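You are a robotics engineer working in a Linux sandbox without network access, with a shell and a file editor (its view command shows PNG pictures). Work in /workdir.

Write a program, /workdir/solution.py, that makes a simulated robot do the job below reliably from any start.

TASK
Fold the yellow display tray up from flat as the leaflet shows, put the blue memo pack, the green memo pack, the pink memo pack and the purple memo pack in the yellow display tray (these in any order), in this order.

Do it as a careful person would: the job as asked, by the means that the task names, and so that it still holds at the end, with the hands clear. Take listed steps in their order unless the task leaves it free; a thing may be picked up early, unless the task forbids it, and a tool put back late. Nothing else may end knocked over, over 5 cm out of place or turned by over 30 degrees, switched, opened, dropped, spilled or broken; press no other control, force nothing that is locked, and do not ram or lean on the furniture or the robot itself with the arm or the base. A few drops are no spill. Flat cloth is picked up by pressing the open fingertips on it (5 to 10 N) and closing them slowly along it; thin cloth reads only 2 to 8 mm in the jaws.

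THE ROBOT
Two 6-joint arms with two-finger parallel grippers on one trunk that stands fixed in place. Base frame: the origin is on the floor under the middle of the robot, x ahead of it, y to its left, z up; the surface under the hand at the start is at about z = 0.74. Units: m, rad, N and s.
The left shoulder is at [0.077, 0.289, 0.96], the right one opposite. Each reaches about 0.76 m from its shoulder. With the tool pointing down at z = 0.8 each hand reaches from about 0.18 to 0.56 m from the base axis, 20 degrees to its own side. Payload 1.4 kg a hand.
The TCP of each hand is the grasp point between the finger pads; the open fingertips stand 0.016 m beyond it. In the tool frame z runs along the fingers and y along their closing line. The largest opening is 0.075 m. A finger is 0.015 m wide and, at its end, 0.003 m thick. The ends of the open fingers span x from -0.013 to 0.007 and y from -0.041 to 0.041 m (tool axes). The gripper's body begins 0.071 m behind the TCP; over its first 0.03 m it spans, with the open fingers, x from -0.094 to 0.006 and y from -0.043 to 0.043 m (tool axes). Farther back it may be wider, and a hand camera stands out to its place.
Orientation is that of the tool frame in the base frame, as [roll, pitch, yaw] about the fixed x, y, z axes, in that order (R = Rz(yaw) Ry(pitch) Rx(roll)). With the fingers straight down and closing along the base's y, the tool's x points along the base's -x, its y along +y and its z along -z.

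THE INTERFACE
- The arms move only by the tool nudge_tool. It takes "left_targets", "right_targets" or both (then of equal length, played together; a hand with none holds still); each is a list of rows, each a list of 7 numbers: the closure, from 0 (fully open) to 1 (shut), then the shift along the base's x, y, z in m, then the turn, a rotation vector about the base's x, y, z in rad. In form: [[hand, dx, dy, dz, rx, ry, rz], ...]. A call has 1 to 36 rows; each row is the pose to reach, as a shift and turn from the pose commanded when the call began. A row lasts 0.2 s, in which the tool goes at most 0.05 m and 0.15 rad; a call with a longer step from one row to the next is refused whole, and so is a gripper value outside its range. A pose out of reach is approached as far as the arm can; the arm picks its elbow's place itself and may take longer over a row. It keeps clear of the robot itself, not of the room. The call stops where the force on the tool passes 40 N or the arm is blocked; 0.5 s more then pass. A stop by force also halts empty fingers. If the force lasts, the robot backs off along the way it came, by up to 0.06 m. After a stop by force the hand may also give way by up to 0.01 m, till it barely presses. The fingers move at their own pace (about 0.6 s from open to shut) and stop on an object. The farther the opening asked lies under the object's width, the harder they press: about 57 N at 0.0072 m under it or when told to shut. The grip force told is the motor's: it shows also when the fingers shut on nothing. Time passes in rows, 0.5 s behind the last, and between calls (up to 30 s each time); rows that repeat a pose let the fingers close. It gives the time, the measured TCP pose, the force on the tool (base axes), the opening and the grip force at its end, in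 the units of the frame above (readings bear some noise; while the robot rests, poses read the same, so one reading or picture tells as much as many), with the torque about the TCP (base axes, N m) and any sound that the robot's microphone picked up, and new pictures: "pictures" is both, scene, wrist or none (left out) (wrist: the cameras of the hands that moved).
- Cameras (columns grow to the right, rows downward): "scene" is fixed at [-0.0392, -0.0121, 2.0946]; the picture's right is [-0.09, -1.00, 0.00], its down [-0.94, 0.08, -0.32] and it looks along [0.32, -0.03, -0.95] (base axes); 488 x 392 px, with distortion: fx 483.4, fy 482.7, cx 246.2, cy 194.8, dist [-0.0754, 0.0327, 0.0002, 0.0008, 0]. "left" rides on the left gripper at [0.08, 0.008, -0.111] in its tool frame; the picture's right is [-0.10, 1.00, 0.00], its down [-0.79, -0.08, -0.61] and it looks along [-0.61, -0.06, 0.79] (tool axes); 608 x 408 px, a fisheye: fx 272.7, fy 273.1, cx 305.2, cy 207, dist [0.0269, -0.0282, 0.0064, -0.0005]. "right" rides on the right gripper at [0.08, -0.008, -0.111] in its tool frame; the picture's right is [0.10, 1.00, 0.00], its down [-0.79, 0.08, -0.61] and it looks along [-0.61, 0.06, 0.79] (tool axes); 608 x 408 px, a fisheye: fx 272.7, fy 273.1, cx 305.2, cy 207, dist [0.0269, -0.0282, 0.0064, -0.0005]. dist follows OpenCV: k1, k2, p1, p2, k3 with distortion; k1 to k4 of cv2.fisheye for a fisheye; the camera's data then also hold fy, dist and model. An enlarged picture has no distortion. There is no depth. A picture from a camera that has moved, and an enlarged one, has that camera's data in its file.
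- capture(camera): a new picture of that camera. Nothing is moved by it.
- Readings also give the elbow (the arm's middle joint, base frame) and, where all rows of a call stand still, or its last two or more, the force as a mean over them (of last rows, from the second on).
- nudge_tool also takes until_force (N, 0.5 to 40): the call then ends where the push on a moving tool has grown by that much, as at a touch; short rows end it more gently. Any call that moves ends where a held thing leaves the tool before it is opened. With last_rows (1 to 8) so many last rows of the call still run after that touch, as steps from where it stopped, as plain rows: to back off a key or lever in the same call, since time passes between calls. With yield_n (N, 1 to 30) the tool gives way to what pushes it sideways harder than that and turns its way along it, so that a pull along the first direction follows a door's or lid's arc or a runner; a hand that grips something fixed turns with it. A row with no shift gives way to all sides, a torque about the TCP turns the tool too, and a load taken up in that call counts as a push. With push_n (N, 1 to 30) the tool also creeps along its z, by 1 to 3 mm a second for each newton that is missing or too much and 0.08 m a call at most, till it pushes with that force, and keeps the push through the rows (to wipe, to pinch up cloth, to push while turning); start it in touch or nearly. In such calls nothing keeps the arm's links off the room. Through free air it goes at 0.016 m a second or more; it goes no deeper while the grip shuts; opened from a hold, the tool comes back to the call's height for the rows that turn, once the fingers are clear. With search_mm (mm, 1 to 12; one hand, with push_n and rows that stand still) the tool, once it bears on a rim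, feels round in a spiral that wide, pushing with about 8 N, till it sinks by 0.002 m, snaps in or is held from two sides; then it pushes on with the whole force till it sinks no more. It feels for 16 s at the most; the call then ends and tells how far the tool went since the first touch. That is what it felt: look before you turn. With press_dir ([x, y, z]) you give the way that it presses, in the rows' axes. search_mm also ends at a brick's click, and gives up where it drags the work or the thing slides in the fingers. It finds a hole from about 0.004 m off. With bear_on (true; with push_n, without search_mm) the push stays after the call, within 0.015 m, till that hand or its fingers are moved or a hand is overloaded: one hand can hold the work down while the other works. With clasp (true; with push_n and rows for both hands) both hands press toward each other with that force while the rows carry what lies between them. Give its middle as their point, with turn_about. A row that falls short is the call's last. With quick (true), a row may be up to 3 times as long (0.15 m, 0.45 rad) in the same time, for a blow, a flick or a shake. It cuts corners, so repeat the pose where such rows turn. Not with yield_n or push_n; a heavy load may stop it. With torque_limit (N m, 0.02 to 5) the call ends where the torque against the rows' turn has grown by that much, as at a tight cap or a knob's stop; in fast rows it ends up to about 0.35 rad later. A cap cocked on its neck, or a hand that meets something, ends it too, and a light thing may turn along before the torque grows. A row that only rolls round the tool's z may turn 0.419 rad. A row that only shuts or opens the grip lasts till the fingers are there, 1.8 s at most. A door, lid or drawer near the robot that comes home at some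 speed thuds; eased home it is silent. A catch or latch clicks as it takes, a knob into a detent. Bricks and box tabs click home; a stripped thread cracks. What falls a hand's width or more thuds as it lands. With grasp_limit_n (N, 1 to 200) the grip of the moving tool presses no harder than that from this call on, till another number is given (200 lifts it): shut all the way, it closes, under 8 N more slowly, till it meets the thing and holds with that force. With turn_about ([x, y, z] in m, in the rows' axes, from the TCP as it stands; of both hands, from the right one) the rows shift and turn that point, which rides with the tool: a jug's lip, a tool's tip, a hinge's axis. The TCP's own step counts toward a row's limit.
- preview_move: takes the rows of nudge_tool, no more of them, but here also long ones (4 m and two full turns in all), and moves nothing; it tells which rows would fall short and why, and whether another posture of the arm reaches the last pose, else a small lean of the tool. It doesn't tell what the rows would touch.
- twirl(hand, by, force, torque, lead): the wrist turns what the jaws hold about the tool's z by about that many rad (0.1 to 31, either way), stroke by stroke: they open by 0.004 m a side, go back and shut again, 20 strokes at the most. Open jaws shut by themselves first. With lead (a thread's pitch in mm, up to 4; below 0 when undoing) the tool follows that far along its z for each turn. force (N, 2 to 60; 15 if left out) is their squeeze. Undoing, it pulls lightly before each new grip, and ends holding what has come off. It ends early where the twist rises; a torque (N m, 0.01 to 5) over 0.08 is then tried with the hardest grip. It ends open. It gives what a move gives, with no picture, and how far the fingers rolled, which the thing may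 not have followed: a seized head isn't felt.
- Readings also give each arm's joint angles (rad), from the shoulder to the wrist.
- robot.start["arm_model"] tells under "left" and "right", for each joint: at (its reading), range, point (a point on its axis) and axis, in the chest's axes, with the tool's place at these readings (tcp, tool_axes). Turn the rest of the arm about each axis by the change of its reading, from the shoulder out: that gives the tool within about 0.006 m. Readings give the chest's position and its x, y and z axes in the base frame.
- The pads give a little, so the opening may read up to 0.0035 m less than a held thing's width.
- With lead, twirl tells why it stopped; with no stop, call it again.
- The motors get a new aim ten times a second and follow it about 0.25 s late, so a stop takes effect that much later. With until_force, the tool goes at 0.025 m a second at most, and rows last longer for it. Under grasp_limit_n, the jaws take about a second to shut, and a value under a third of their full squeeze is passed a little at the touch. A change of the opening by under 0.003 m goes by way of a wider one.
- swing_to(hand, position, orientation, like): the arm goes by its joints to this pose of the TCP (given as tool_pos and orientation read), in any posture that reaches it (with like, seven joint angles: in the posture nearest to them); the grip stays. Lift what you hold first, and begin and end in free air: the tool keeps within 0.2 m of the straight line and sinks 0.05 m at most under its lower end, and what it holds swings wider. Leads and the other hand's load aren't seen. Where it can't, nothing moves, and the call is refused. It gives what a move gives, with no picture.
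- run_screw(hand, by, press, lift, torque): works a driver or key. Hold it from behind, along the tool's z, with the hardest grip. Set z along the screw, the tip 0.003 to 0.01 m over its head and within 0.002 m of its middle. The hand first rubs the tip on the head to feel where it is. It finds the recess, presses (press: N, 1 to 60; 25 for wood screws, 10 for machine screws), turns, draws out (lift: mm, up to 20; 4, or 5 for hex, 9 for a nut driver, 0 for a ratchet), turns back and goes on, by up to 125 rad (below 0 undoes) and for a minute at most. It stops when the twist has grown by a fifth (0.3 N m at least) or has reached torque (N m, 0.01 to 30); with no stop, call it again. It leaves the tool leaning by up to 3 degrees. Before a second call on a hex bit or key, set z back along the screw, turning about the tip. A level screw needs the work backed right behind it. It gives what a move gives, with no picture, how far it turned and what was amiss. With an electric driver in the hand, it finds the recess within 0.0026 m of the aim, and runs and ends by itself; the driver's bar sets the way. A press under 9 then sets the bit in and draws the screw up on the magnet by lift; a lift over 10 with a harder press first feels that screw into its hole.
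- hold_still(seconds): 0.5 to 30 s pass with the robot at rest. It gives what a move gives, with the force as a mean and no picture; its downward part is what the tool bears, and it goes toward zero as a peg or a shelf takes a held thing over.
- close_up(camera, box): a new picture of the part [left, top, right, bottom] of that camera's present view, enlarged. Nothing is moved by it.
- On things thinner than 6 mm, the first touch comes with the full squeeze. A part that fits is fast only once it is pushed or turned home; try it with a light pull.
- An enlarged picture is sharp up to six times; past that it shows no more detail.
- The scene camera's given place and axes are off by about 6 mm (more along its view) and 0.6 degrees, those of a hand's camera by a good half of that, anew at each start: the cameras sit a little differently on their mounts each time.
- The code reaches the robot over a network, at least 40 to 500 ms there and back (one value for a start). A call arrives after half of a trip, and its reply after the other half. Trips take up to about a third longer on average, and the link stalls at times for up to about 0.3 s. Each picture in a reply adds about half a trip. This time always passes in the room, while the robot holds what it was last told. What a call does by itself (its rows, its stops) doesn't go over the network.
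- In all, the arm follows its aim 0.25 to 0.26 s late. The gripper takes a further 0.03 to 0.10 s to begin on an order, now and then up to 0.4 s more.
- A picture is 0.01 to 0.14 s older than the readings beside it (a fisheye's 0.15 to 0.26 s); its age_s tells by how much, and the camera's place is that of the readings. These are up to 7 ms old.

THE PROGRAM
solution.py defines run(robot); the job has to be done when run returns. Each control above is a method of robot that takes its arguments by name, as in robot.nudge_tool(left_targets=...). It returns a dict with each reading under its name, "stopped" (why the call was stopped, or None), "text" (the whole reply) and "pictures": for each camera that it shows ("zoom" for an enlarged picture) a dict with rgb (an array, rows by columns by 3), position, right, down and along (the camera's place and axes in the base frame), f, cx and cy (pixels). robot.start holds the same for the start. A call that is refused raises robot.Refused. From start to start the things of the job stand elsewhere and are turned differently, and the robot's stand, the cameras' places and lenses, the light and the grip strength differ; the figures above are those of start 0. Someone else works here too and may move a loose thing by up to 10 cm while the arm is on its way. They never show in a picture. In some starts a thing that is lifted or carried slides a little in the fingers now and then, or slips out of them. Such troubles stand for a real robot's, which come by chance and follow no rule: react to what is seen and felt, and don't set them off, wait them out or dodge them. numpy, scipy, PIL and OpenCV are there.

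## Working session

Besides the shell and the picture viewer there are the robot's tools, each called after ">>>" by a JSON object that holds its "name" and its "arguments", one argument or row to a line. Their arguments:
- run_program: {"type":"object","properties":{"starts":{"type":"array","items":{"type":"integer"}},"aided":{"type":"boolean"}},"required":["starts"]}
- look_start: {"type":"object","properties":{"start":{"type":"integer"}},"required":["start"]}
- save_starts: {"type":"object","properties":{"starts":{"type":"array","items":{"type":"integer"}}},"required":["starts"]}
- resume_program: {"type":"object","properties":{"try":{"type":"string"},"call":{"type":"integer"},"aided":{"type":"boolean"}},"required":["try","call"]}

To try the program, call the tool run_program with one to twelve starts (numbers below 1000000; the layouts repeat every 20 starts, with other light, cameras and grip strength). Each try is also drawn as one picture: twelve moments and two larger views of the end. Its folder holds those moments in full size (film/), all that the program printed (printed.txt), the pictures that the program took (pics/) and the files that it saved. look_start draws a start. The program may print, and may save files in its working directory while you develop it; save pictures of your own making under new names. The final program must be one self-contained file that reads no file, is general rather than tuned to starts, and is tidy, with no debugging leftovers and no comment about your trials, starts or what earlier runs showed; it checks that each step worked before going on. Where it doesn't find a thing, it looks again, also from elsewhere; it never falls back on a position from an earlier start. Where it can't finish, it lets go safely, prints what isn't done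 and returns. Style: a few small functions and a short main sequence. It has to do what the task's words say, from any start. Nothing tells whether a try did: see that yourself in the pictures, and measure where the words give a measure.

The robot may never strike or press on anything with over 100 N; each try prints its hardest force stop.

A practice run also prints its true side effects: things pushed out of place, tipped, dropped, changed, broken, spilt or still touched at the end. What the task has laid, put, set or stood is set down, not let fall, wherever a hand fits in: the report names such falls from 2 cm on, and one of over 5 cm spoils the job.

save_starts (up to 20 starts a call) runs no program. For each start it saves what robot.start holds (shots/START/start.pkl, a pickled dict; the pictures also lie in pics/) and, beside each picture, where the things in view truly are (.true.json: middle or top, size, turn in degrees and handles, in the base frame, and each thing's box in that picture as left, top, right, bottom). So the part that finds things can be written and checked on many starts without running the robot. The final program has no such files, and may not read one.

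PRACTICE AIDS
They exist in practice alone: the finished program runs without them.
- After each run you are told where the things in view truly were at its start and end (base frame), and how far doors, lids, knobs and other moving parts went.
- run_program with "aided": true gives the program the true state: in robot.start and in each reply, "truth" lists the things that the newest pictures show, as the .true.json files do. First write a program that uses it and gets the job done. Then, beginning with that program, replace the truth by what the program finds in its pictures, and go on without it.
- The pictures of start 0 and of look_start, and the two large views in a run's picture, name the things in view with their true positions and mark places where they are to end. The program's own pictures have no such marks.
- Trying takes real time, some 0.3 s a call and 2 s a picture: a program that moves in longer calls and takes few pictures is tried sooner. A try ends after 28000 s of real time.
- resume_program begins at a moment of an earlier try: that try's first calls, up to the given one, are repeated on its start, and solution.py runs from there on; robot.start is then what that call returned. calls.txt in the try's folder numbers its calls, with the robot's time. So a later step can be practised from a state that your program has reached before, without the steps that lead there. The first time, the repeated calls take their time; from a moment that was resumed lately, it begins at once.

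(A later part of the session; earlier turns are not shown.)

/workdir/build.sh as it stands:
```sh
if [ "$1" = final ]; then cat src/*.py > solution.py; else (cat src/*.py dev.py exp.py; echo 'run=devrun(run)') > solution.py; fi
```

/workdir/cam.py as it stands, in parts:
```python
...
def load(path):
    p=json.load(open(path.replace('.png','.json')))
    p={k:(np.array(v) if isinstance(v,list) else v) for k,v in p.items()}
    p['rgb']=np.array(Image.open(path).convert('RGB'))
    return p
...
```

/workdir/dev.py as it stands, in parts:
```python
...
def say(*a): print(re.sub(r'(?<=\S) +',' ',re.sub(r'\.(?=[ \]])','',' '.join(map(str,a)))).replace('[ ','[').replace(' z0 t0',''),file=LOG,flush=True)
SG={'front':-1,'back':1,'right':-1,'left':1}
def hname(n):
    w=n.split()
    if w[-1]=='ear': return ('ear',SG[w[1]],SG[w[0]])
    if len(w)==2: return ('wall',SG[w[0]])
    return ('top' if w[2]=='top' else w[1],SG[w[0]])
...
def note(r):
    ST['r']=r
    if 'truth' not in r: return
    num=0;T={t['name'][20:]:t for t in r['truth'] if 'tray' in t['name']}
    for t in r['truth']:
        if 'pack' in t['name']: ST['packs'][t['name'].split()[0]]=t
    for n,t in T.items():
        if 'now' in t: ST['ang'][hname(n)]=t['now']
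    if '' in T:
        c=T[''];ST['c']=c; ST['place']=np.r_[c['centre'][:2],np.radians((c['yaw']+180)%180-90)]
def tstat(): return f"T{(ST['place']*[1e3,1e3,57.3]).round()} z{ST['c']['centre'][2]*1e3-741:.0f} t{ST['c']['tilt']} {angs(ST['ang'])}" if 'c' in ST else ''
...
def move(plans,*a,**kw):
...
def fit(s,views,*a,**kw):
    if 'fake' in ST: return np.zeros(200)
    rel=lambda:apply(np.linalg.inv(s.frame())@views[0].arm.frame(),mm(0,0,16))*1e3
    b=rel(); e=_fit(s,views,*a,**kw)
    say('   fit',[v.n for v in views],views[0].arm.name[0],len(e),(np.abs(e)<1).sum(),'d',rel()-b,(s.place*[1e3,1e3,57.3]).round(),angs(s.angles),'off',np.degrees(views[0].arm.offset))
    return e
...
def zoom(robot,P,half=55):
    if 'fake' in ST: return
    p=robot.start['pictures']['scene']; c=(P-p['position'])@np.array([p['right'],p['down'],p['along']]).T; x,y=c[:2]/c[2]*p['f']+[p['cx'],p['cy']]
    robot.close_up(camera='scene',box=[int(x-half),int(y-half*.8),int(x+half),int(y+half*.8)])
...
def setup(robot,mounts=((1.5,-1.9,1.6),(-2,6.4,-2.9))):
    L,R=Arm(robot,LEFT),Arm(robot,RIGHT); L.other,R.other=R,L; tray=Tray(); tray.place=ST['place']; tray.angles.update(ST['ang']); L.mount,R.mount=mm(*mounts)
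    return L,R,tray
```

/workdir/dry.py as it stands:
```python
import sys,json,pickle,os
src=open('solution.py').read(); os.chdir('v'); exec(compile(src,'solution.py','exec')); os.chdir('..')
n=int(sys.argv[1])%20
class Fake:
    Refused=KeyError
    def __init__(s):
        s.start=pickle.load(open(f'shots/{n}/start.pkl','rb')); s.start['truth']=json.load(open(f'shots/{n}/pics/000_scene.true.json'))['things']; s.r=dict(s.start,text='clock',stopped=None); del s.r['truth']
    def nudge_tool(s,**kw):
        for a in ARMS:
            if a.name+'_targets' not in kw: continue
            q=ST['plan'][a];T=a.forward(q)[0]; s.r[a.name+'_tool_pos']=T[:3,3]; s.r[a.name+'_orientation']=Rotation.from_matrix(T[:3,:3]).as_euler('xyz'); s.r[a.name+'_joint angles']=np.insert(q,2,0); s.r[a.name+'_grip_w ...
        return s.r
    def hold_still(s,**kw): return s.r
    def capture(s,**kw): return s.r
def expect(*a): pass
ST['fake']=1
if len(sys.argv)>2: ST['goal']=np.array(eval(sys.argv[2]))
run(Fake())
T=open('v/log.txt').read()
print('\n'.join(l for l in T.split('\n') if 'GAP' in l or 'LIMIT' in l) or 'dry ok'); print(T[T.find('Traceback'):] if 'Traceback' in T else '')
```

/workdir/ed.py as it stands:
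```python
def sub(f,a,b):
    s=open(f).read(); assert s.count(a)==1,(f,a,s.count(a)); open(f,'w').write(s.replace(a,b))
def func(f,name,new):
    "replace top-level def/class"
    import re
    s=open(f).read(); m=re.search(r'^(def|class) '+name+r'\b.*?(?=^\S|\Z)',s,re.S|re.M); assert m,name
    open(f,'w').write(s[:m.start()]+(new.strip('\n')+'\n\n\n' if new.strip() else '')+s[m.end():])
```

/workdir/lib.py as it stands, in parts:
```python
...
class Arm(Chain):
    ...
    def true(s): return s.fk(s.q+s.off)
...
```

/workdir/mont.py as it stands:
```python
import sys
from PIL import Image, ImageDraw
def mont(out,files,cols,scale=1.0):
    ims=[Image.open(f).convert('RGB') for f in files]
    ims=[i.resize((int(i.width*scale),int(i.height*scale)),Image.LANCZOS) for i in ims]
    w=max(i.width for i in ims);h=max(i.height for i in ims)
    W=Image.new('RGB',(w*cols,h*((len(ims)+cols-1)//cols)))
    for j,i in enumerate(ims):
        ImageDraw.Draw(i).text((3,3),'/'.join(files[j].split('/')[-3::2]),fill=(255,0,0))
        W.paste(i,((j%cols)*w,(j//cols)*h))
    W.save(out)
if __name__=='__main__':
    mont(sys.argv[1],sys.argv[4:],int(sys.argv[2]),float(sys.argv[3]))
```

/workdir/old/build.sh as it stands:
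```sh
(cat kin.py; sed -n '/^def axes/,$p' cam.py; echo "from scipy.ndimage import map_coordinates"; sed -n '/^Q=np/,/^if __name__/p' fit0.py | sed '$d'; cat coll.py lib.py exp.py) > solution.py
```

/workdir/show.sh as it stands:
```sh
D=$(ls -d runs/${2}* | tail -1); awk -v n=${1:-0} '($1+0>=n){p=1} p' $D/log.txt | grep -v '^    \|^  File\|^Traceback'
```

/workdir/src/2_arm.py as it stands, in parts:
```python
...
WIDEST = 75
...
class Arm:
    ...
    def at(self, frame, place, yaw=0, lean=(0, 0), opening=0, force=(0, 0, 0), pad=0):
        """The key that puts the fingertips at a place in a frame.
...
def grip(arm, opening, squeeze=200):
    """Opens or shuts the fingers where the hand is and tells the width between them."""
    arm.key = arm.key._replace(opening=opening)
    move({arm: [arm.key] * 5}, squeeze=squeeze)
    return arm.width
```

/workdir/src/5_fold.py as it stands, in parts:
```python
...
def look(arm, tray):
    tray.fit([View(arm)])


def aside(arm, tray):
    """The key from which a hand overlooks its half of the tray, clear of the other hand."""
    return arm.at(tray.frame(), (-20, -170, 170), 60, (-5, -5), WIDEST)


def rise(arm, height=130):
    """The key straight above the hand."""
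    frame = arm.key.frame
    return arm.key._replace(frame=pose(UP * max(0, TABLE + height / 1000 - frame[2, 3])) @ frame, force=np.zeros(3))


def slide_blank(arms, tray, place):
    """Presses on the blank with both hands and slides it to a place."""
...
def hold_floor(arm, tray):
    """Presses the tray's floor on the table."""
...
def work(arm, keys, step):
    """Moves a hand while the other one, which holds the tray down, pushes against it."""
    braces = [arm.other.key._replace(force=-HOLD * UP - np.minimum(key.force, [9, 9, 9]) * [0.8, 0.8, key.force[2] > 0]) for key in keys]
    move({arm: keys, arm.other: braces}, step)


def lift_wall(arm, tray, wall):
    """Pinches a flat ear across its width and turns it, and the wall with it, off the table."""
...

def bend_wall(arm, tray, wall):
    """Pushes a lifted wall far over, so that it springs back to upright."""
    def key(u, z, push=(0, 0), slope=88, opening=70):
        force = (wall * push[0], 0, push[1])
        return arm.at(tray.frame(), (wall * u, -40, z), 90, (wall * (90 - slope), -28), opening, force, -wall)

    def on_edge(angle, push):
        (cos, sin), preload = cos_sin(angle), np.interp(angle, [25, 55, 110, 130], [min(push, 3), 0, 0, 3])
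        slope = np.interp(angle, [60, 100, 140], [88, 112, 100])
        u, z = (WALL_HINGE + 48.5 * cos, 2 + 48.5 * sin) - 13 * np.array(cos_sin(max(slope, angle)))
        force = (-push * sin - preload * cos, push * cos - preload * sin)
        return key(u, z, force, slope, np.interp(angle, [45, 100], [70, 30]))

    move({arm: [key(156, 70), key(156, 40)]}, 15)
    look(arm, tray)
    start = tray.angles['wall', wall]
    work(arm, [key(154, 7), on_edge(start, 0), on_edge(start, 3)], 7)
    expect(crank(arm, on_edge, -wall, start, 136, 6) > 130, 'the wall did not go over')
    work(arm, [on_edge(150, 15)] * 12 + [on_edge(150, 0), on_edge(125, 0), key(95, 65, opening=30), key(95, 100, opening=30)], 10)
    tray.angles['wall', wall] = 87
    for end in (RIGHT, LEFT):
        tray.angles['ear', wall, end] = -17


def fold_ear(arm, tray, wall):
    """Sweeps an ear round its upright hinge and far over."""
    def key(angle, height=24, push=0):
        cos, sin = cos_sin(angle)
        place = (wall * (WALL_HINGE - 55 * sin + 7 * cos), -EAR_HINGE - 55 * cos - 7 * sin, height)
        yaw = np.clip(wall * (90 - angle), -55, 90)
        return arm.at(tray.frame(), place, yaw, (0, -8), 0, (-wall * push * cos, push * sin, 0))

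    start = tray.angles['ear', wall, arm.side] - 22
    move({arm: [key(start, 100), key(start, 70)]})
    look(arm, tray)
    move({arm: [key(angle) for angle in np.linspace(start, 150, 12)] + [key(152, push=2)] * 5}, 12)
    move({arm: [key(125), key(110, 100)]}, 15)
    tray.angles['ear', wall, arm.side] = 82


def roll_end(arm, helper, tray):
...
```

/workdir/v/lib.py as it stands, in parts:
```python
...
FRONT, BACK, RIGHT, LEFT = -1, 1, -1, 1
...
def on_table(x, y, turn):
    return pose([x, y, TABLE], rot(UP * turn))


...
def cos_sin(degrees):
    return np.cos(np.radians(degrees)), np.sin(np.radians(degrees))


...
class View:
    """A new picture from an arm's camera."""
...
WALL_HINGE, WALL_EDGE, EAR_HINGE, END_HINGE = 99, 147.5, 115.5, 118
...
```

>>> {"name": "resume_program", "arguments": {
  "try": "036_start10",
  "call": 69,
  "aided": true
}}

```text
start 10: the program ran to its end; ended at 149 s after 9 calls; force stops 0; side effects: display is still touched; picture: runs/037_start10/film.png
truly, at the start (base frame, m): yellow display tray middle [0.407, -0.028, 0.741], turned -75.0 degrees; blue memo pack middle [0.265, 0.334, 0.754], turned 126.0 degrees; yellow display tray inside top [0.411, -0.027, 0.743], turned -75.0 degrees; green memo pack middle [0.515, 0.284, 0.754], turned 143.0 degrees; pink memo pack middle [0.274, -0.313, 0.754], turned -170.0 degrees; purple memo pack middle [0.532, -0.32, 0.754], turned -156.0 degrees; yellow display tray front wall middle [0.288, -0.06, 0.741], turned to 0.0 degrees (shut 90.0, open 0.0); yellow display tray right front ear middle [0.331, -0.214, 0.741], turned to 0.0 degrees (shut 90.0, open 0.0); yellow display tray left front ear middle [0.249, 0.095, 0.741], turned to 0.0 degrees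 (shut 90.0, open 0.0); yellow display tray right outer wall middle [0.444, -0.166, 0.741], turned to 0.0 degrees (shut 90.0, open 0.0); yellow display tray right wall top middle [0.451, -0.192, 0.741], turned to 0.0 degrees (shut 90.0, open 0.0); yellow display tray left outer wall middle [0.371, 0.109, 0.741], turned to 0.0 degrees (shut 90.0, open 0.0); yellow display tray left wall top middle [0.364, 0.136, 0.741], turned to 0.0 degrees (shut 90.0, open 0.0); yellow display tray right inner wall middle [0.458, -0.218, 0.741], turned to 0.0 degrees (shut 90.0, open 0.0); yellow display tray left inner wall middle [0.357, 0.162, 0.741], turned to 0.0 degrees (shut 90.0, open 0.0); yellow display tray back wall middle [0.526, 0.004, 0.741], turned to 0.0 degrees (shut 90.0, open 0.0)
truly, at the end (base frame, m): yellow display tray middle [0.352, -0.005, 0.741], turned -92.0 degrees; blue memo pack middle [0.265, 0.334, 0.754], turned 126.0 degrees; yellow display tray inside top [0.356, -0.005, 0.743], turned -92.0 degrees; green memo pack middle [0.515, 0.284, 0.754], turned 143.0 degrees; pink memo pack middle [0.274, -0.313, 0.754], turned -170.0 degrees; purple memo pack middle [0.532, -0.32, 0.754], turned -156.0 degrees; yellow display tray left outer wall middle [0.358, 0.138, 0.742], turned to 0.1 degrees (shut 90.0, open 0.0); yellow display tray back wall middle [0.464, -0.01, 0.762], turned to 56.3 degrees (shut 90.0, open 0.0); yellow display tray left wall top middle [0.359, 0.165, 0.742], turned to -0.0 degrees (shut 90.0, open 0.0); yellow display tray front wall middle [0.25, -0.001, 0.765], turned to 82.1 degrees (shut 90.0, open 0.0); yellow display tray left inner wall middle [0.36, 0.192, 0.742], turned to -0.0 degrees (shut 90.0, open 0.0); yellow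 display tray right back ear middle [0.456, -0.169, 0.761], turned to 1.0 degrees (shut 90.0, open 0.0); yellow display tray left front ear middle [0.253, 0.159, 0.764], turned to -4.1 degrees (shut 90.0, open 0.0); yellow display tray left back ear middle [0.47, 0.15, 0.76], turned to 0.1 degrees (shut 90.0, open 0.0); yellow display tray right outer wall middle [0.346, -0.147, 0.742], turned to 0.3 degrees (shut 90.0, open 0.0); yellow display tray right wall top middle [0.345, -0.175, 0.742], turned to -0.3 degrees (shut 90.0, open 0.0)
truly, parts that move: yellow display tray front wall turns from 90 (shut) to 0 (open) degrees: 0 at the start, 0 to 135.2 on the way, 82.1 at the end; yellow display tray right front ear turns from 90 (shut) to 0 (open) degrees: 0 at the start, -4.1 to 1 on the way, -4.1 at the end; yellow display tray left front ear turns from 90 (shut) to 0 (open) degrees: 0 at the start, -4.1 to 0.1 on the way, -4.1 at the end; yellow display tray right outer wall turns from 90 (shut) to 0 (open) degrees: 0 at the start, 0 to 0.3 on the way, 0.3 at the end; yellow display tray right wall top turns from 90 (shut) to 0 (open) degrees: 0 at the start, -0.3 to 0 on the way, -0.3 at the end; yellow display tray left outer wall turns from 90 (shut) to 0 (open) degrees: 0 at the start, 0 to 0.4 on the way, 0.1 at the end; yellow display tray left wall top turns from 90 (shut) to 0 (open) degrees: 0 at the start, 0 to 0 on the way, -0 at the end; yellow display tray right inner wall turns from 90 (shut) to 0 (open) degrees: 0 at the start, 0 to 0.2 on the way, 0.2 at the end
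```

```bash
cd /workdir && sh show.sh; ls runs/037*/pics; python3 mont.py v/a.png 2 1 $(ls runs/037*/pics/*.png | tail -4)
```

```text
['stopped', 'text', 'clock', 'left_tool_pos', 'left_orientation', 'left_contact_force', 'left_mean force', 'left_torque', 'left_grip_width', 'left_gripper_force', 'left_joint angles', 'left_elbow', 'right_tool_pos', 'right_orientation', 'right_contact_force', 'right_mean force', 'right_torque', 'right_grip_width', 'right_gripper_force', 'right_joint angles', 'right_elbow', "left joints allow a turn about the tool's z of", "right joints allow a turn about the tool's z of", 'chest position', 'chest axes', 'truth', 'pictures', 'arm_model']
T[352 -5 -2] fw=82 lfe=-4 bw=56
T[352 -5 -2] fw=82 lfe=-4 bw=56
091_scene.json
091_scene.png
092_left.json
092_left.png
093_right.json
093_right.png
094_left.json
094_left.png
095_right.json
095_right.png
096_zoom.json
096_zoom.png
097_zoom.json
097_zoom.png
```

View /workdir/v/a.png

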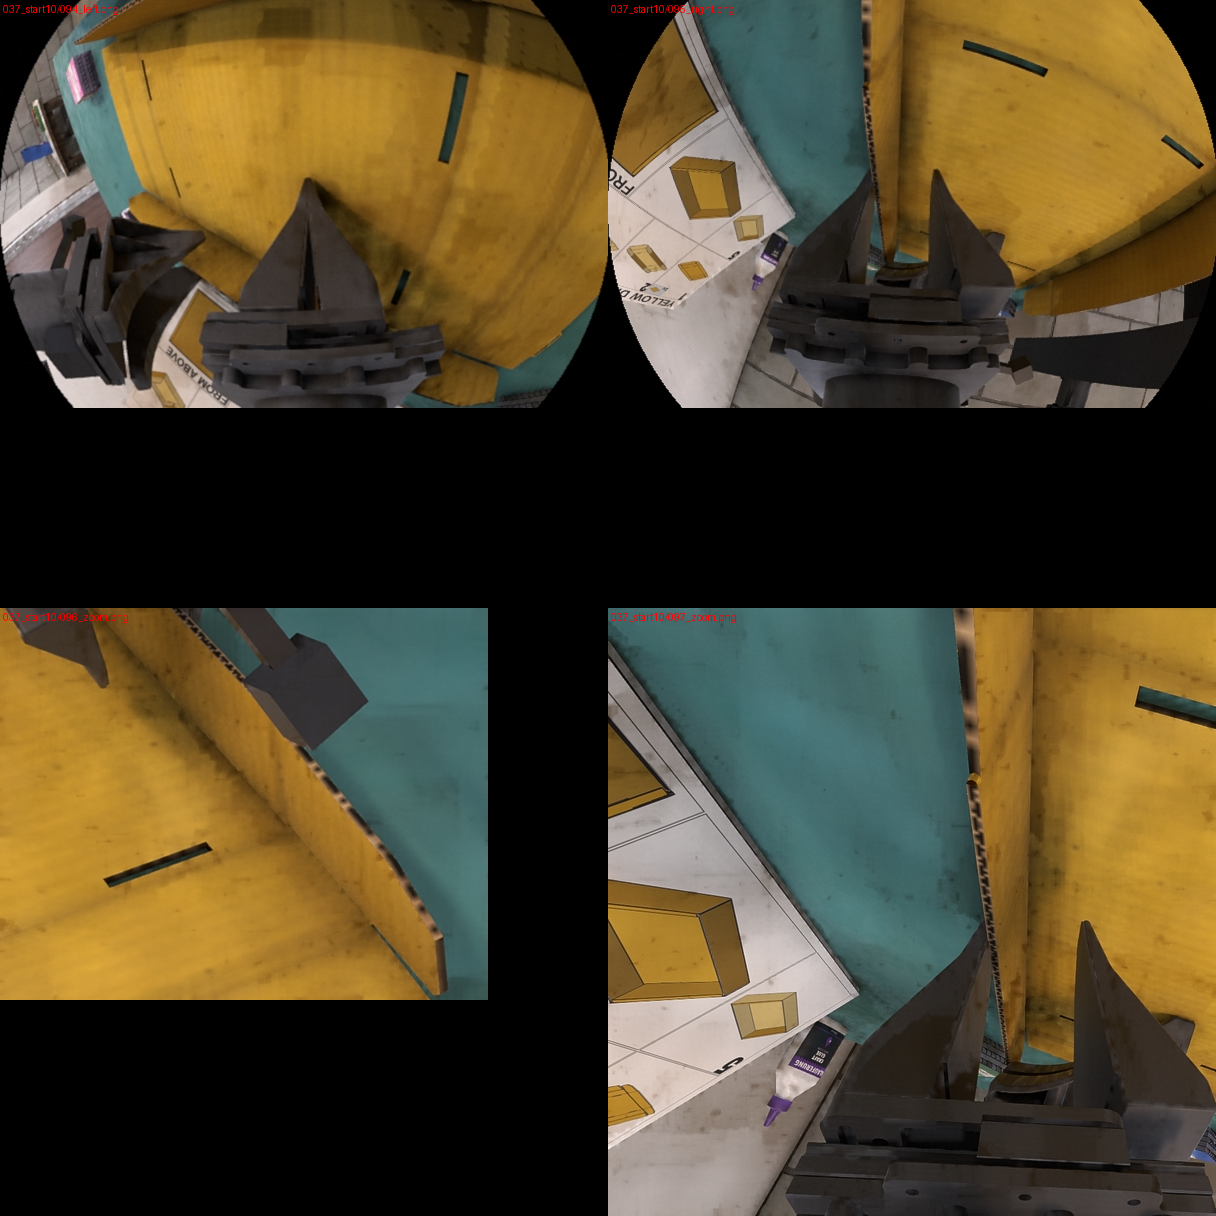

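```bash
cd /workdir && cat > exp.py <<'E'
def run(robot):
    for i in range(4): robot.hold_still(seconds=30); say(tstat())
    robot.nudge_tool(right_targets=[[.3,.015*i,0,.012*i,0,0,0] for i in range(1,10)]); say(tstat())
    for i in range(2): robot.hold_still(seconds=30); say(tstat())
E
sh build.sh; python3 - <<'E'
import json
for n in range(20):
    T={t['name'][20:]:t for c in('scene','left','right') for t in json.load(open(f'/workdir/shots/{n}/pics/000_{c}.true.json'))['things'] if 'tray' in t['name']}
    print(n,[round(T[k]['centre'][0]-T['']['centre'][0],2) for k in('front wall','back wall') if k in T],end='; ')
print(T['back wall'])
E
```

```text
0 [-0.12]; 1 [-0.12, 0.12]; 2 [-0.12]; 3 [-0.12, 0.12]; 4 [-0.12]; 5 [-0.12]; 6 [0.11, -0.11]; 7 [-0.12]; 8 [-0.12]; 9 [-0.12]; 10 [-0.12, 0.12]; 11 [-0.11]; 12 [-0.12]; 13 [-0.12]; 14 [-0.12]; 15 [-0.12]; 16 [-0.12]; 17 [-0.12, 0.12]; 18 [-0.11]; 19 [-0.12]; Traceback (most recent call last):
  File "<stdin>", line 5, in <module>
KeyError: 'back wall'
```

>>> {"name": "resume_program", "arguments": {
  "try": "036_start10",
  "call": 69,
  "aided": true
}}

```text
start 10: the program ran to its end; ended at 328 s after 10 calls; force stops 0; side effects: display is still touched; picture: runs/038_start10/film.png
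truly, at the start (base frame, m): yellow display tray middle [0.407, -0.028, 0.741], turned -75.0 degrees; blue memo pack middle [0.265, 0.334, 0.754], turned 126.0 degrees; yellow display tray inside top [0.411, -0.027, 0.743], turned -75.0 degrees; green memo pack middle [0.515, 0.284, 0.754], turned 143.0 degrees; pink memo pack middle [0.274, -0.313, 0.754], turned -170.0 degrees; purple memo pack middle [0.532, -0.32, 0.754], turned -156.0 degrees; yellow display tray front wall middle [0.288, -0.06, 0.741], turned to 0.0 degrees (shut 90.0, open 0.0); yellow display tray right front ear middle [0.331, -0.214, 0.741], turned to 0.0 degrees (shut 90.0, open 0.0); yellow display tray left front ear middle [0.249, 0.095, 0.741], turned to 0.0 degrees (shut 90.0, open 0.0); yellow display tray right outer wall middle [0.444, -0.166, 0.741], turned to 0.0 degrees (shut 90.0, open 0.0); yellow display tray right wall top middle [0.451, -0.192, 0.741], turned to 0.0 degrees (shut 90.0, open 0.0); yellow display tray left outer wall middle [0.371, 0.109, 0.741], turned to 0.0 degrees (shut 90.0, open 0.0); yellow display tray left wall top middle [0.364, 0.136, 0.741], turned to 0.0 degrees (shut 90.0, open 0.0); yellow display tray right inner wall middle [0.458, -0.218, 0.741], turned to 0.0 degrees (shut 90.0, open 0.0); yellow display tray left inner wall middle [0.357, 0.162, 0.741], turned to 0.0 degrees (shut 90.0, open 0.0); yellow display tray back wall middle [0.526, 0.004, 0.741], turned to 0.0 degrees (shut 90.0, open 0.0)
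truly, at the end (base frame, m): yellow display tray middle [0.351, -0.005, 0.741], turned -93.0 degrees; yellow display tray inside top [0.355, -0.006, 0.743], turned -93.0 degrees; green memo pack middle [0.515, 0.284, 0.754], turned 143.0 degrees; pink memo pack middle [0.274, -0.313, 0.754], turned -170.0 degrees; purple memo pack middle [0.532, -0.32, 0.754], turned -156.0 degrees; yellow display tray left outer wall middle [0.358, 0.137, 0.742], turned to 0.1 degrees (shut 90.0, open 0.0); yellow display tray back wall middle [0.464, -0.011, 0.762], turned to 56.7 degrees (shut 90.0, open 0.0); yellow display tray left wall top middle [0.36, 0.164, 0.742], turned to -0.0 degrees (shut 90.0, open 0.0); yellow display tray front wall middle [0.249, -0.001, 0.765], turned to 81.9 degrees (shut 90.0, open 0.0); yellow display tray left inner wall middle [0.361, 0.191, 0.742], turned to -0.0 degrees (shut 90.0, open 0.0); yellow display tray right back ear middle [0.455, -0.17, 0.761], turned to 0.9 degrees (shut 90.0, open 0.0); yellow display tray left front ear middle [0.254, 0.159, 0.764], turned to -4.0 degrees (shut 90.0, open 0.0); yellow display tray left back ear middle [0.47, 0.149, 0.761], turned to 0.1 degrees (shut 90.0, open 0.0); yellow display tray right outer wall middle [0.345, -0.148, 0.742], turned to 0.2 degrees (shut 90.0, open 0.0); yellow display tray right wall top middle [0.343, -0.175, 0.742], turned to -0.2 degrees (shut 90.0, open 0.0); yellow display tray right inner wall middle [0.342, -0.202, 0.742], turned to 0.2 degrees (shut 90.0, open 0.0)
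truly, parts that move: yellow display tray front wall turns from 90 (shut) to 0 (open) degrees: 0 at the start, 0 to 82.1 on the way, 81.9 at the end; yellow display tray right front ear turns from 90 (shut) to 0 (open) degrees: 0 at the start, 0 to 0 on the way, 0 at the end; yellow display tray left front ear turns from 90 (shut) to 0 (open) degrees: 0 at the start, -4.1 to 0 on the way, -4 at the end; yellow display tray right outer wall turns from 90 (shut) to 0 (open) degrees: 0 at the start, 0 to 0.3 on the way, 0.2 at the end; yellow display tray right wall top turns from 90 (shut) to 0 (open) degrees: 0 at the start, -0.3 to 0 on the way, -0.2 at the end; yellow display tray left outer wall turns from 90 (shut) to 0 (open) degrees: 0 at the start, 0 to 0.1 on the way, 0.1 at the end; yellow display tray left wall top turns from 90 (shut) to 0 (open) degrees: 0 at the start, 0 to 0 on the way, -0 at the end; yellow display tray right inner wall turns from 90 (shut) to 0 (open) degrees: 0 at the start, 0 to 0.2 on the way, 0.2 at the end
```

```bash
cd /workdir && sh show.sh
```

```text
T[352 -5 -2] fw=82 lfe=-4 bw=97
T[351 -5 -2] fw=82 lfe=-4 bw=97
T[351 -5 -3] fw=82 lfe=-4 bw=97
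T[351 -5 -3] fw=82 lfe=-4 bw=98
T[351 -5 -3] fw=82 lfe=-4 bw=57
T[351 -5 -3] fw=82 lfe=-4 bw=57
T[351 -5 -3] fw=82 lfe=-4 bw=57
```

```bash
cd /workdir && python3 - <<'E'
from ed import *
f='src/5_fold.py'
func(f,'crank','''
def crank(arm, key, angle, stop, push, most):
    """Takes the hand along an arc, key(angle, push), a little at a time, pushing harder where it lags."""
    angles = np.arange(angle - 10, stop + 10)
    arc = np.array([key(a, 0).frame[:3, 3] for a in angles])
    for _ in range(20):
        before, aim = angle, min(angle + 14, stop + 6)
        work(arm, [key(aim, push)], 8)
        angle = angles[np.linalg.norm(arc - arm.frame()[:3, 3], axis=1).argmin()]
        if angle >= stop or push == most and angle < before + 4:
            break
        push = np.clip(push + 0.12 * (aim - angle), 0, most)
    return angle
''')
func(f,'bend_wall','''
def bend_wall(arm, tray, wall):
    """Pushes a lifted wall as far over as it goes: one of the two stops at upright, the other springs back to it."""
    def key(u, z, push=(0, 0)):
        force = (wall * push[0], 0, push[1])
        return arm.at(tray.frame(), (wall * u, -40, z), 90, (wall * 2, -28), WIDEST, force, -wall)

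    def on_edge(angle, push):
        (cos, sin), preload = cos_sin(angle), np.interp(angle, [25, 55, 110, 135], [min(push, 3), -1, 0, push / 3])
        overlap = np.interp(angle, [45, 80], [14, 9]) * np.array(cos_sin(max(88, angle)))
        u, z = (WALL_HINGE + 48.5 * cos, 2 + 48.5 * sin) - overlap
        return key(u, z, (-push * sin - preload * cos, push * cos - preload * sin))

    move({arm: [key(156, 75), key(156, 40)]}, 15)
    look(arm, tray)
    start = tray.angles['wall', wall]
    work(arm, [key(154, 7), on_edge(start, 0), on_edge(start, 3)], 7)
    angle = crank(arm, on_edge, start, 132, 6, 10)
    if angle > 125:
        work(arm, [on_edge(150, 16)] * 12 + [on_edge(150, 0), on_edge(125, 0)], 10)
        tray.angles.update({('ear', wall, end): -15 for end in (RIGHT, LEFT)})
    work(arm, [on_edge(95, 0), key(115, 60), key(115, 100)], 10)
    tray.angles['wall', wall] = 85 if angle > 125 else 56


def hold_wall(arm, tray, wall, place):
    """Grips a wall upright and sets the tray at a place by it."""
    def key(u, height, opening, frame=None, press=0):
        frame = tray.frame() if frame is None else frame
        return arm.at(frame, (wall * u, -55, height), 90, (0, -20), opening, (0, 0, -press))

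    def middle():
        return WALL_HINGE + 33 * cos_sin(tray.angles['wall', wall])[0]

    move({arm: [key(middle(), 120, 50), key(middle(), 60, 50)]})
    look(arm, tray)
    move({arm: [key(middle(), 14, 50), key(middle(), 14, 20), key(WALL_HINGE, 17, 0)]}, 6, 200)
    expect(grip(arm, 0) > 0.5, 'the wall is not between the fingers')
    move({arm: [key(WALL_HINGE, 18, 0, on_table(*place)), key(WALL_HINGE, 17, 0, on_table(*place), 8)]}, 8)
    tray.place, tray.angles['wall', wall] = np.array(place), 90
    look(arm, tray)
''')
sub('dev.py',"def hname(n):\n    w=n.split()","def hname(n):\n    w=n.split(); SG={k:v*ST['flip'] for k,v in SG0.items()}")
sub('dev.py',"SG={'front'","SG0={'front'")
sub('dev.py',"    for n,t in T.items():","    if '' in T and 'flip' not in ST: ST['flip']=-1 if T['']['yaw']>0 else 1\n    for n,t in T.items():")
E
cat > exp.py <<'E'
def run(robot):
    L,R,tray=setup(robot); arms=L,R
    def survey(*arms):
        move({a:[rise(a),aside(a,tray)] for a in arms}); tray.fit([View(a) for a in arms])
    survey(L,R)
    slide_blank(arms,tray,ST.get('goal',(0.35,0.0,0)))
    survey(L,R)
    hold_floor(L,tray)
    for wall in(FRONT,BACK):
        lift_wall(R,tray,wall); bend_wall(R,tray,wall); survey(R)
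    survey(L,R)
    hold_wall(L,tray,BACK,(0.35,0,0))
    for wall in(FRONT,BACK): fold_ear(R,tray,wall)
    survey(R); zoom(robot,tray.frame()[:3,3],90)
E
sh build.sh && python3 dry.py 10
```

```text
  GAP BODY bend_wall:536 (-5, 'right', 5, 8)
```

>>> {"name": "run_program", "arguments": {
  "starts": [10],
  "aided": true
}}

```text
start 10: the program ran to its end; ended at 213 s after 89 calls; force stops 0; side effects: display back is still touched; picture: runs/039_start10/film.png
truly, at the start (base frame, m): yellow display tray middle [0.407, -0.028, 0.741], turned -75.0 degrees; blue memo pack middle [0.265, 0.334, 0.754], turned 126.0 degrees; yellow display tray inside top [0.411, -0.027, 0.743], turned -75.0 degrees; green memo pack middle [0.515, 0.284, 0.754], turned 143.0 degrees; pink memo pack middle [0.274, -0.313, 0.754], turned -170.0 degrees; purple memo pack middle [0.532, -0.32, 0.754], turned -156.0 degrees; yellow display tray front wall middle [0.288, -0.06, 0.741], turned to 0.0 degrees (shut 90.0, open 0.0); yellow display tray right front ear middle [0.331, -0.214, 0.741], turned to 0.0 degrees (shut 90.0, open 0.0); yellow display tray left front ear middle [0.249, 0.095, 0.741], turned to 0.0 degrees (shut 90.0, open 0.0); yellow display tray right outer wall middle [0.444, -0.166, 0.741], turned to 0.0 degrees (shut 90.0, open 0.0); yellow display tray right wall top middle [0.451, -0.192, 0.741], turned to 0.0 degrees (shut 90.0, open 0.0); yellow display tray left outer wall middle [0.371, 0.109, 0.741], turned to 0.0 degrees (shut 90.0, open 0.0); yellow display tray left wall top middle [0.364, 0.136, 0.741], turned to 0.0 degrees (shut 90.0, open 0.0); yellow display tray right inner wall middle [0.458, -0.218, 0.741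], turned to 0.0 degrees (shut 90.0, open 0.0); yellow display tray left inner wall middle [0.357, 0.162, 0.741], turned to 0.0 degrees (shut 90.0, open 0.0); yellow display tray back wall middle [0.526, 0.004, 0.741], turned to 0.0 degrees (shut 90.0, open 0.0)
truly, at the end (base frame, m): yellow display tray middle [0.347, 0.008, 0.741], turned -92.0 degrees; blue memo pack middle [0.265, 0.334, 0.754], turned 126.0 degrees; yellow display tray inside top [0.351, 0.008, 0.743], turned -92.0 degrees; green memo pack middle [0.515, 0.284, 0.754], turned 143.0 degrees; pink memo pack middle [0.274, -0.313, 0.754], turned -170.0 degrees; purple memo pack middle [0.532, -0.32, 0.754], turned -156.0 degrees; yellow display tray back wall middle [0.447, 0.004, 0.766], turned to 85.6 degrees (shut 90.0, open 0.0); yellow display tray left back ear middle [0.453, 0.164, 0.764], turned to 0.1 degrees (shut 90.0, open 0.0); yellow display tray left outer wall middle [0.352, 0.15, 0.742], turned to 0.4 degrees (shut 90.0, open 0.0); yellow display tray left wall top middle [0.353, 0.178, 0.742], turned to -0.0 degrees (shut 90.0, open 0.0); yellow display tray right front ear middle [0.278, -0.111, 0.777], turned to 81.9 degrees (shut 90.0, open 0.0); yellow display tray left inner wall middle [0.353, 0.205, 0.742], turned to -0.0 degrees (shut 90.0, open 0.0); yellow display tray right back ear middle [0.399, -0.115, 0.768], turned to 81.4 degrees (shut 90.0, open 0.0); yellow display tray right wall top middle [0.341, -0.162, 0.742], turned to -0.1 degrees (shut 90.0, open 0.0); yellow display tray right inner wall middle [0.34, -0.189, 0.742], turned to 0.0 degrees (shut 90.0, open 0.0); yellow display tray right outer wall middle [0.342, -0.134, 0.742], turned to 0.1 degrees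 (shut 90.0, open 0.0)
truly, parts that move: yellow display tray front wall turns from 90 (shut) to 0 (open) degrees: 0 at the start, 0 to 133.9 on the way, 71.3 at the end; yellow display tray right front ear turns from 90 (shut) to 0 (open) degrees: 0 at the start, -1.4 to 150.2 on the way, 81.9 at the end; yellow display tray left front ear turns from 90 (shut) to 0 (open) degrees: 0 at the start, -0.8 to 0 on the way, -0.8 at the end; yellow display tray right outer wall turns from 90 (shut) to 0 (open) degrees: 0 at the start, -0.2 to 0.3 on the way, 0.1 at the end; yellow display tray right wall top turns from 90 (shut) to 0 (open) degrees: 0 at the start, -0.3 to 0 on the way, -0.1 at the end; yellow display tray left outer wall turns from 90 (shut) to 0 (open) degrees: 0 at the start, 0 to 0.4 on the way, 0.4 at the end; yellow display tray left wall top turns from 90 (shut) to 0 (open) degrees: 0 at the start, 0 to 0 on the way, -0 at the end; yellow display tray right inner wall turns from 90 (shut) to 0 (open) degrees: 0 at the start, 0 to 0.3 on the way, 0 at the end
```

```bash
cd /workdir && sh show.sh 38 | sed 's/ rfe=-1. lfe=-1.//' | grep -v 'lift_wall'
```

```text
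38 bend_wall:542 R[-58 -48 27] e[-18 -7 -8] F[2 2 -2] w75.0 T[360 -3 1] fw=93
39 bend_wall:544 R[-78 -42 100] e[-1 -1 -2] F[1 -1 -2] w75.0 T[360 -3 1] fw=76
40 survey:737 R[-22 -171 170] e[-2 -1 -0] F[-5 -1 -1] w75.0 T[360 -3 1] fw=76
   fit [41] r 209 182 d [0 5.5 1.2] [357 -6 1] fw=75 lfe=-15 off [-0 -0.3 -0.2 1.2 1.7 1.8]
   fit [43] r 117 113 d [0.1 1.4 -1.1] [357 -6 1] fw=75 lfe=-15 off [-0 -0.2 -0.1 1.1 1.5 1.8]
   fit [45] r 112 105 d [0.1 1.2 0.2] [357 -8 1] fw=76 lfe=-15 off [0 -0.2 -0.1 1.1 1.8 1.9]
52 bend_wall:536 R[118 -39 41] e[-0 1 -0] F[-0 0 2] w72.9 T[360 -3 1] fw=76 bw=28
   fit [53] r 89 88 d [-0.7 -2.1 -1.9] [356 -8 1] fw=76 lfe=-15 bw=28 off [0 -0.1 -0.1 1.4 2.2 2 ]
54 bend_wall:539 R[102 -42 12] e[-2 -1 -0] F[9 1 -2] w73.2 T[360 -3 1] fw=76 bw=35
55 crank:516 R[92 -41 23] e[-5 -1 1] F[10 1 -4] w73.2 T[360 -3 1] fw=76 bw=51
56 crank:516 R[83 -41 30] e[-2 -1 -3] F[10 1 -5] w73.3 T[360 -3 1] fw=76 bw=66
57 crank:516 R[67 -42 35] e[-7 -1 -6] F[10 2 -4] w73.3 T[360 -3 1] fw=76 bw=84
58 crank:516 R[58 -45 34] e[1 -5 -8] F[9 2 -4] w73.3 T[356 -5 -1] fw=76 bw=89
59 crank:516 R[56 -45 34] e[7 -5 -7] F[11 0 -3] w73.3 T[356 -5 -1] fw=76 bw=92
60 crank:516 R[49 -47 33] e[4 -7 -5] F[8 -1 -2] w73.5 T[353 -5 -2] fw=76 bw=96
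61 crank:516 R[49 -47 32] e[11 -6 -2] F[9 -1 1] w73.3 T[353 -5 -2] fw=76 bw=96
62 crank:516 R[48 -47 32] e[10 -6 -3] F[10 -0 2] w73.5 T[353 -5 -2] fw=76 bw=96
63 crank:516 R[47 -47 31] e[11 -7 -2] F[12 0 3] w73.6 T[353 -5 -2] fw=76 bw=96
64 crank:516 R[48 -47 31] e[12 -7 -1] F[9 -2 1] w73.6 T[353 -5 -2] fw=76 bw=96
65 bend_wall:544 R[75 -40 99] e[-2 -0 -2] F[-2 0 -3] w72.9 T[353 -5 -2] fw=76 bw=55
66 survey:737 R[-20 -170 171] e[-1 0 1] F[3 2 1] w72.9 T[353 -5 -2] fw=76 bw=55
   fit [67] r 194 174 d [14.1 2 0.5] [353 -8 -1] fw=72 lfe=-15 bw=56 off [0.2 -0.1 -0.2 0.6 2.3 1.2]
68 survey:737 L[-21 171 170] e[-1 1 -0] F[4 -1 0] w75.0 R[-18 -170 170] e[2 -0 -0] F[4 1 1] w72.9 T[347 14 -1] fw=76 bw=55
   fit [69, 70] l 445 406 d [8.1 -20.1 -1.3] [349 9 -1] fw=72 bw=56 off [-0.1 0.1 0.1 -0.1 -0.4 -0 ]
71 hold_wall:557 L[116 57 58] e[-1 2 -2] F[0 -0 1] w49.9 T[347 14 -1] fw=76 bw=55
   fit [72] l 75 72 d [1.6 -0.9 -0.4] [348 10 -1] fw=72 bw=57 off [-0.1 0.1 0.1 -0.1 -0.5 0.1]
73 hold_wall:559 L[101 55 19] e[2 0 2] F[5 -1 0] w3.2 T[349 16 -2] fw=76 bw=87
74 hold_wall:560 L[100 55 18] e[1 0 1] F[2 -0 5] w3.2 T[349 16 -2] fw=76 bw=87
75 hold_wall:561 L[98 48 16] e[-3 2 -1] F[-4 4 10] w3.3 T[346 9 -2] fw=76 bw=86
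   fit [76] l 17 17 d [3.4 -1.7 2 ] [348 1 -1] fw=72 bw=90 off [-0.2 -0 -0.1 -0.4 -0.7 0.6]
77 fold_ear:575 R[-127 -162 71] e[-0 1 1] F[-0 0 3] w0.0 T[346 9 -2] fw=75 bw=86
   fit [78] r 108 92 d [6.1 -8.8 -0.7] [346 6 -2] fw=72 bw=88 off [-0.7 -0.2 -0.1 0.8 2.6 1.4]
80 fold_ear:577 R[-70 -69 23] e[-3 1 -1] F[3 3 -1] w0.0 T[346 9 -2] fw=73 rfe=150 bw=86
81 fold_ear:578 R[-46 -102 100] e[-1 1 0] F[-1 -0 -3] w0.0 T[346 8 -2] fw=71 rfe=82 bw=86
82 fold_ear:575 R[126 -163 69] e[-0 1 -1] F[1 1 2] w0.0 T[346 8 -2] fw=71 rfe=82 bw=86
   fit [83] r 109 93 d [-1.4 7.5 0.2] [346 2 -2] fw=72 rfe=82 bw=87 off [-0.5 -0.3 -0.1 1 1.9 1.7]
85 fold_ear:577 R[69 -72 25] e[2 -2 1] F[-5 -4 0] w0.0 T[346 8 -2] fw=71 rfe=82 bw=86 rbe=148
86 fold_ear:578 R[43 -102 100] e[-1 1 -1] F[-0 1 -1] w0.0 T[347 8 -2] fw=71 rfe=82 bw=86 rbe=81
87 survey:737 R[-19 -171 171] e[0 -1 1] F[4 2 1] w75.0 T[347 8 -2] fw=71 rfe=82 bw=86 rbe=81
   fit [88] r 202 179 d [-1.1 -2.8 -0 ] [347 5 -2] fw=67 rfe=82 bw=85 rbe=82 off [-0.6 -0.3 -0.1 0.9 1.8 1.8]
```

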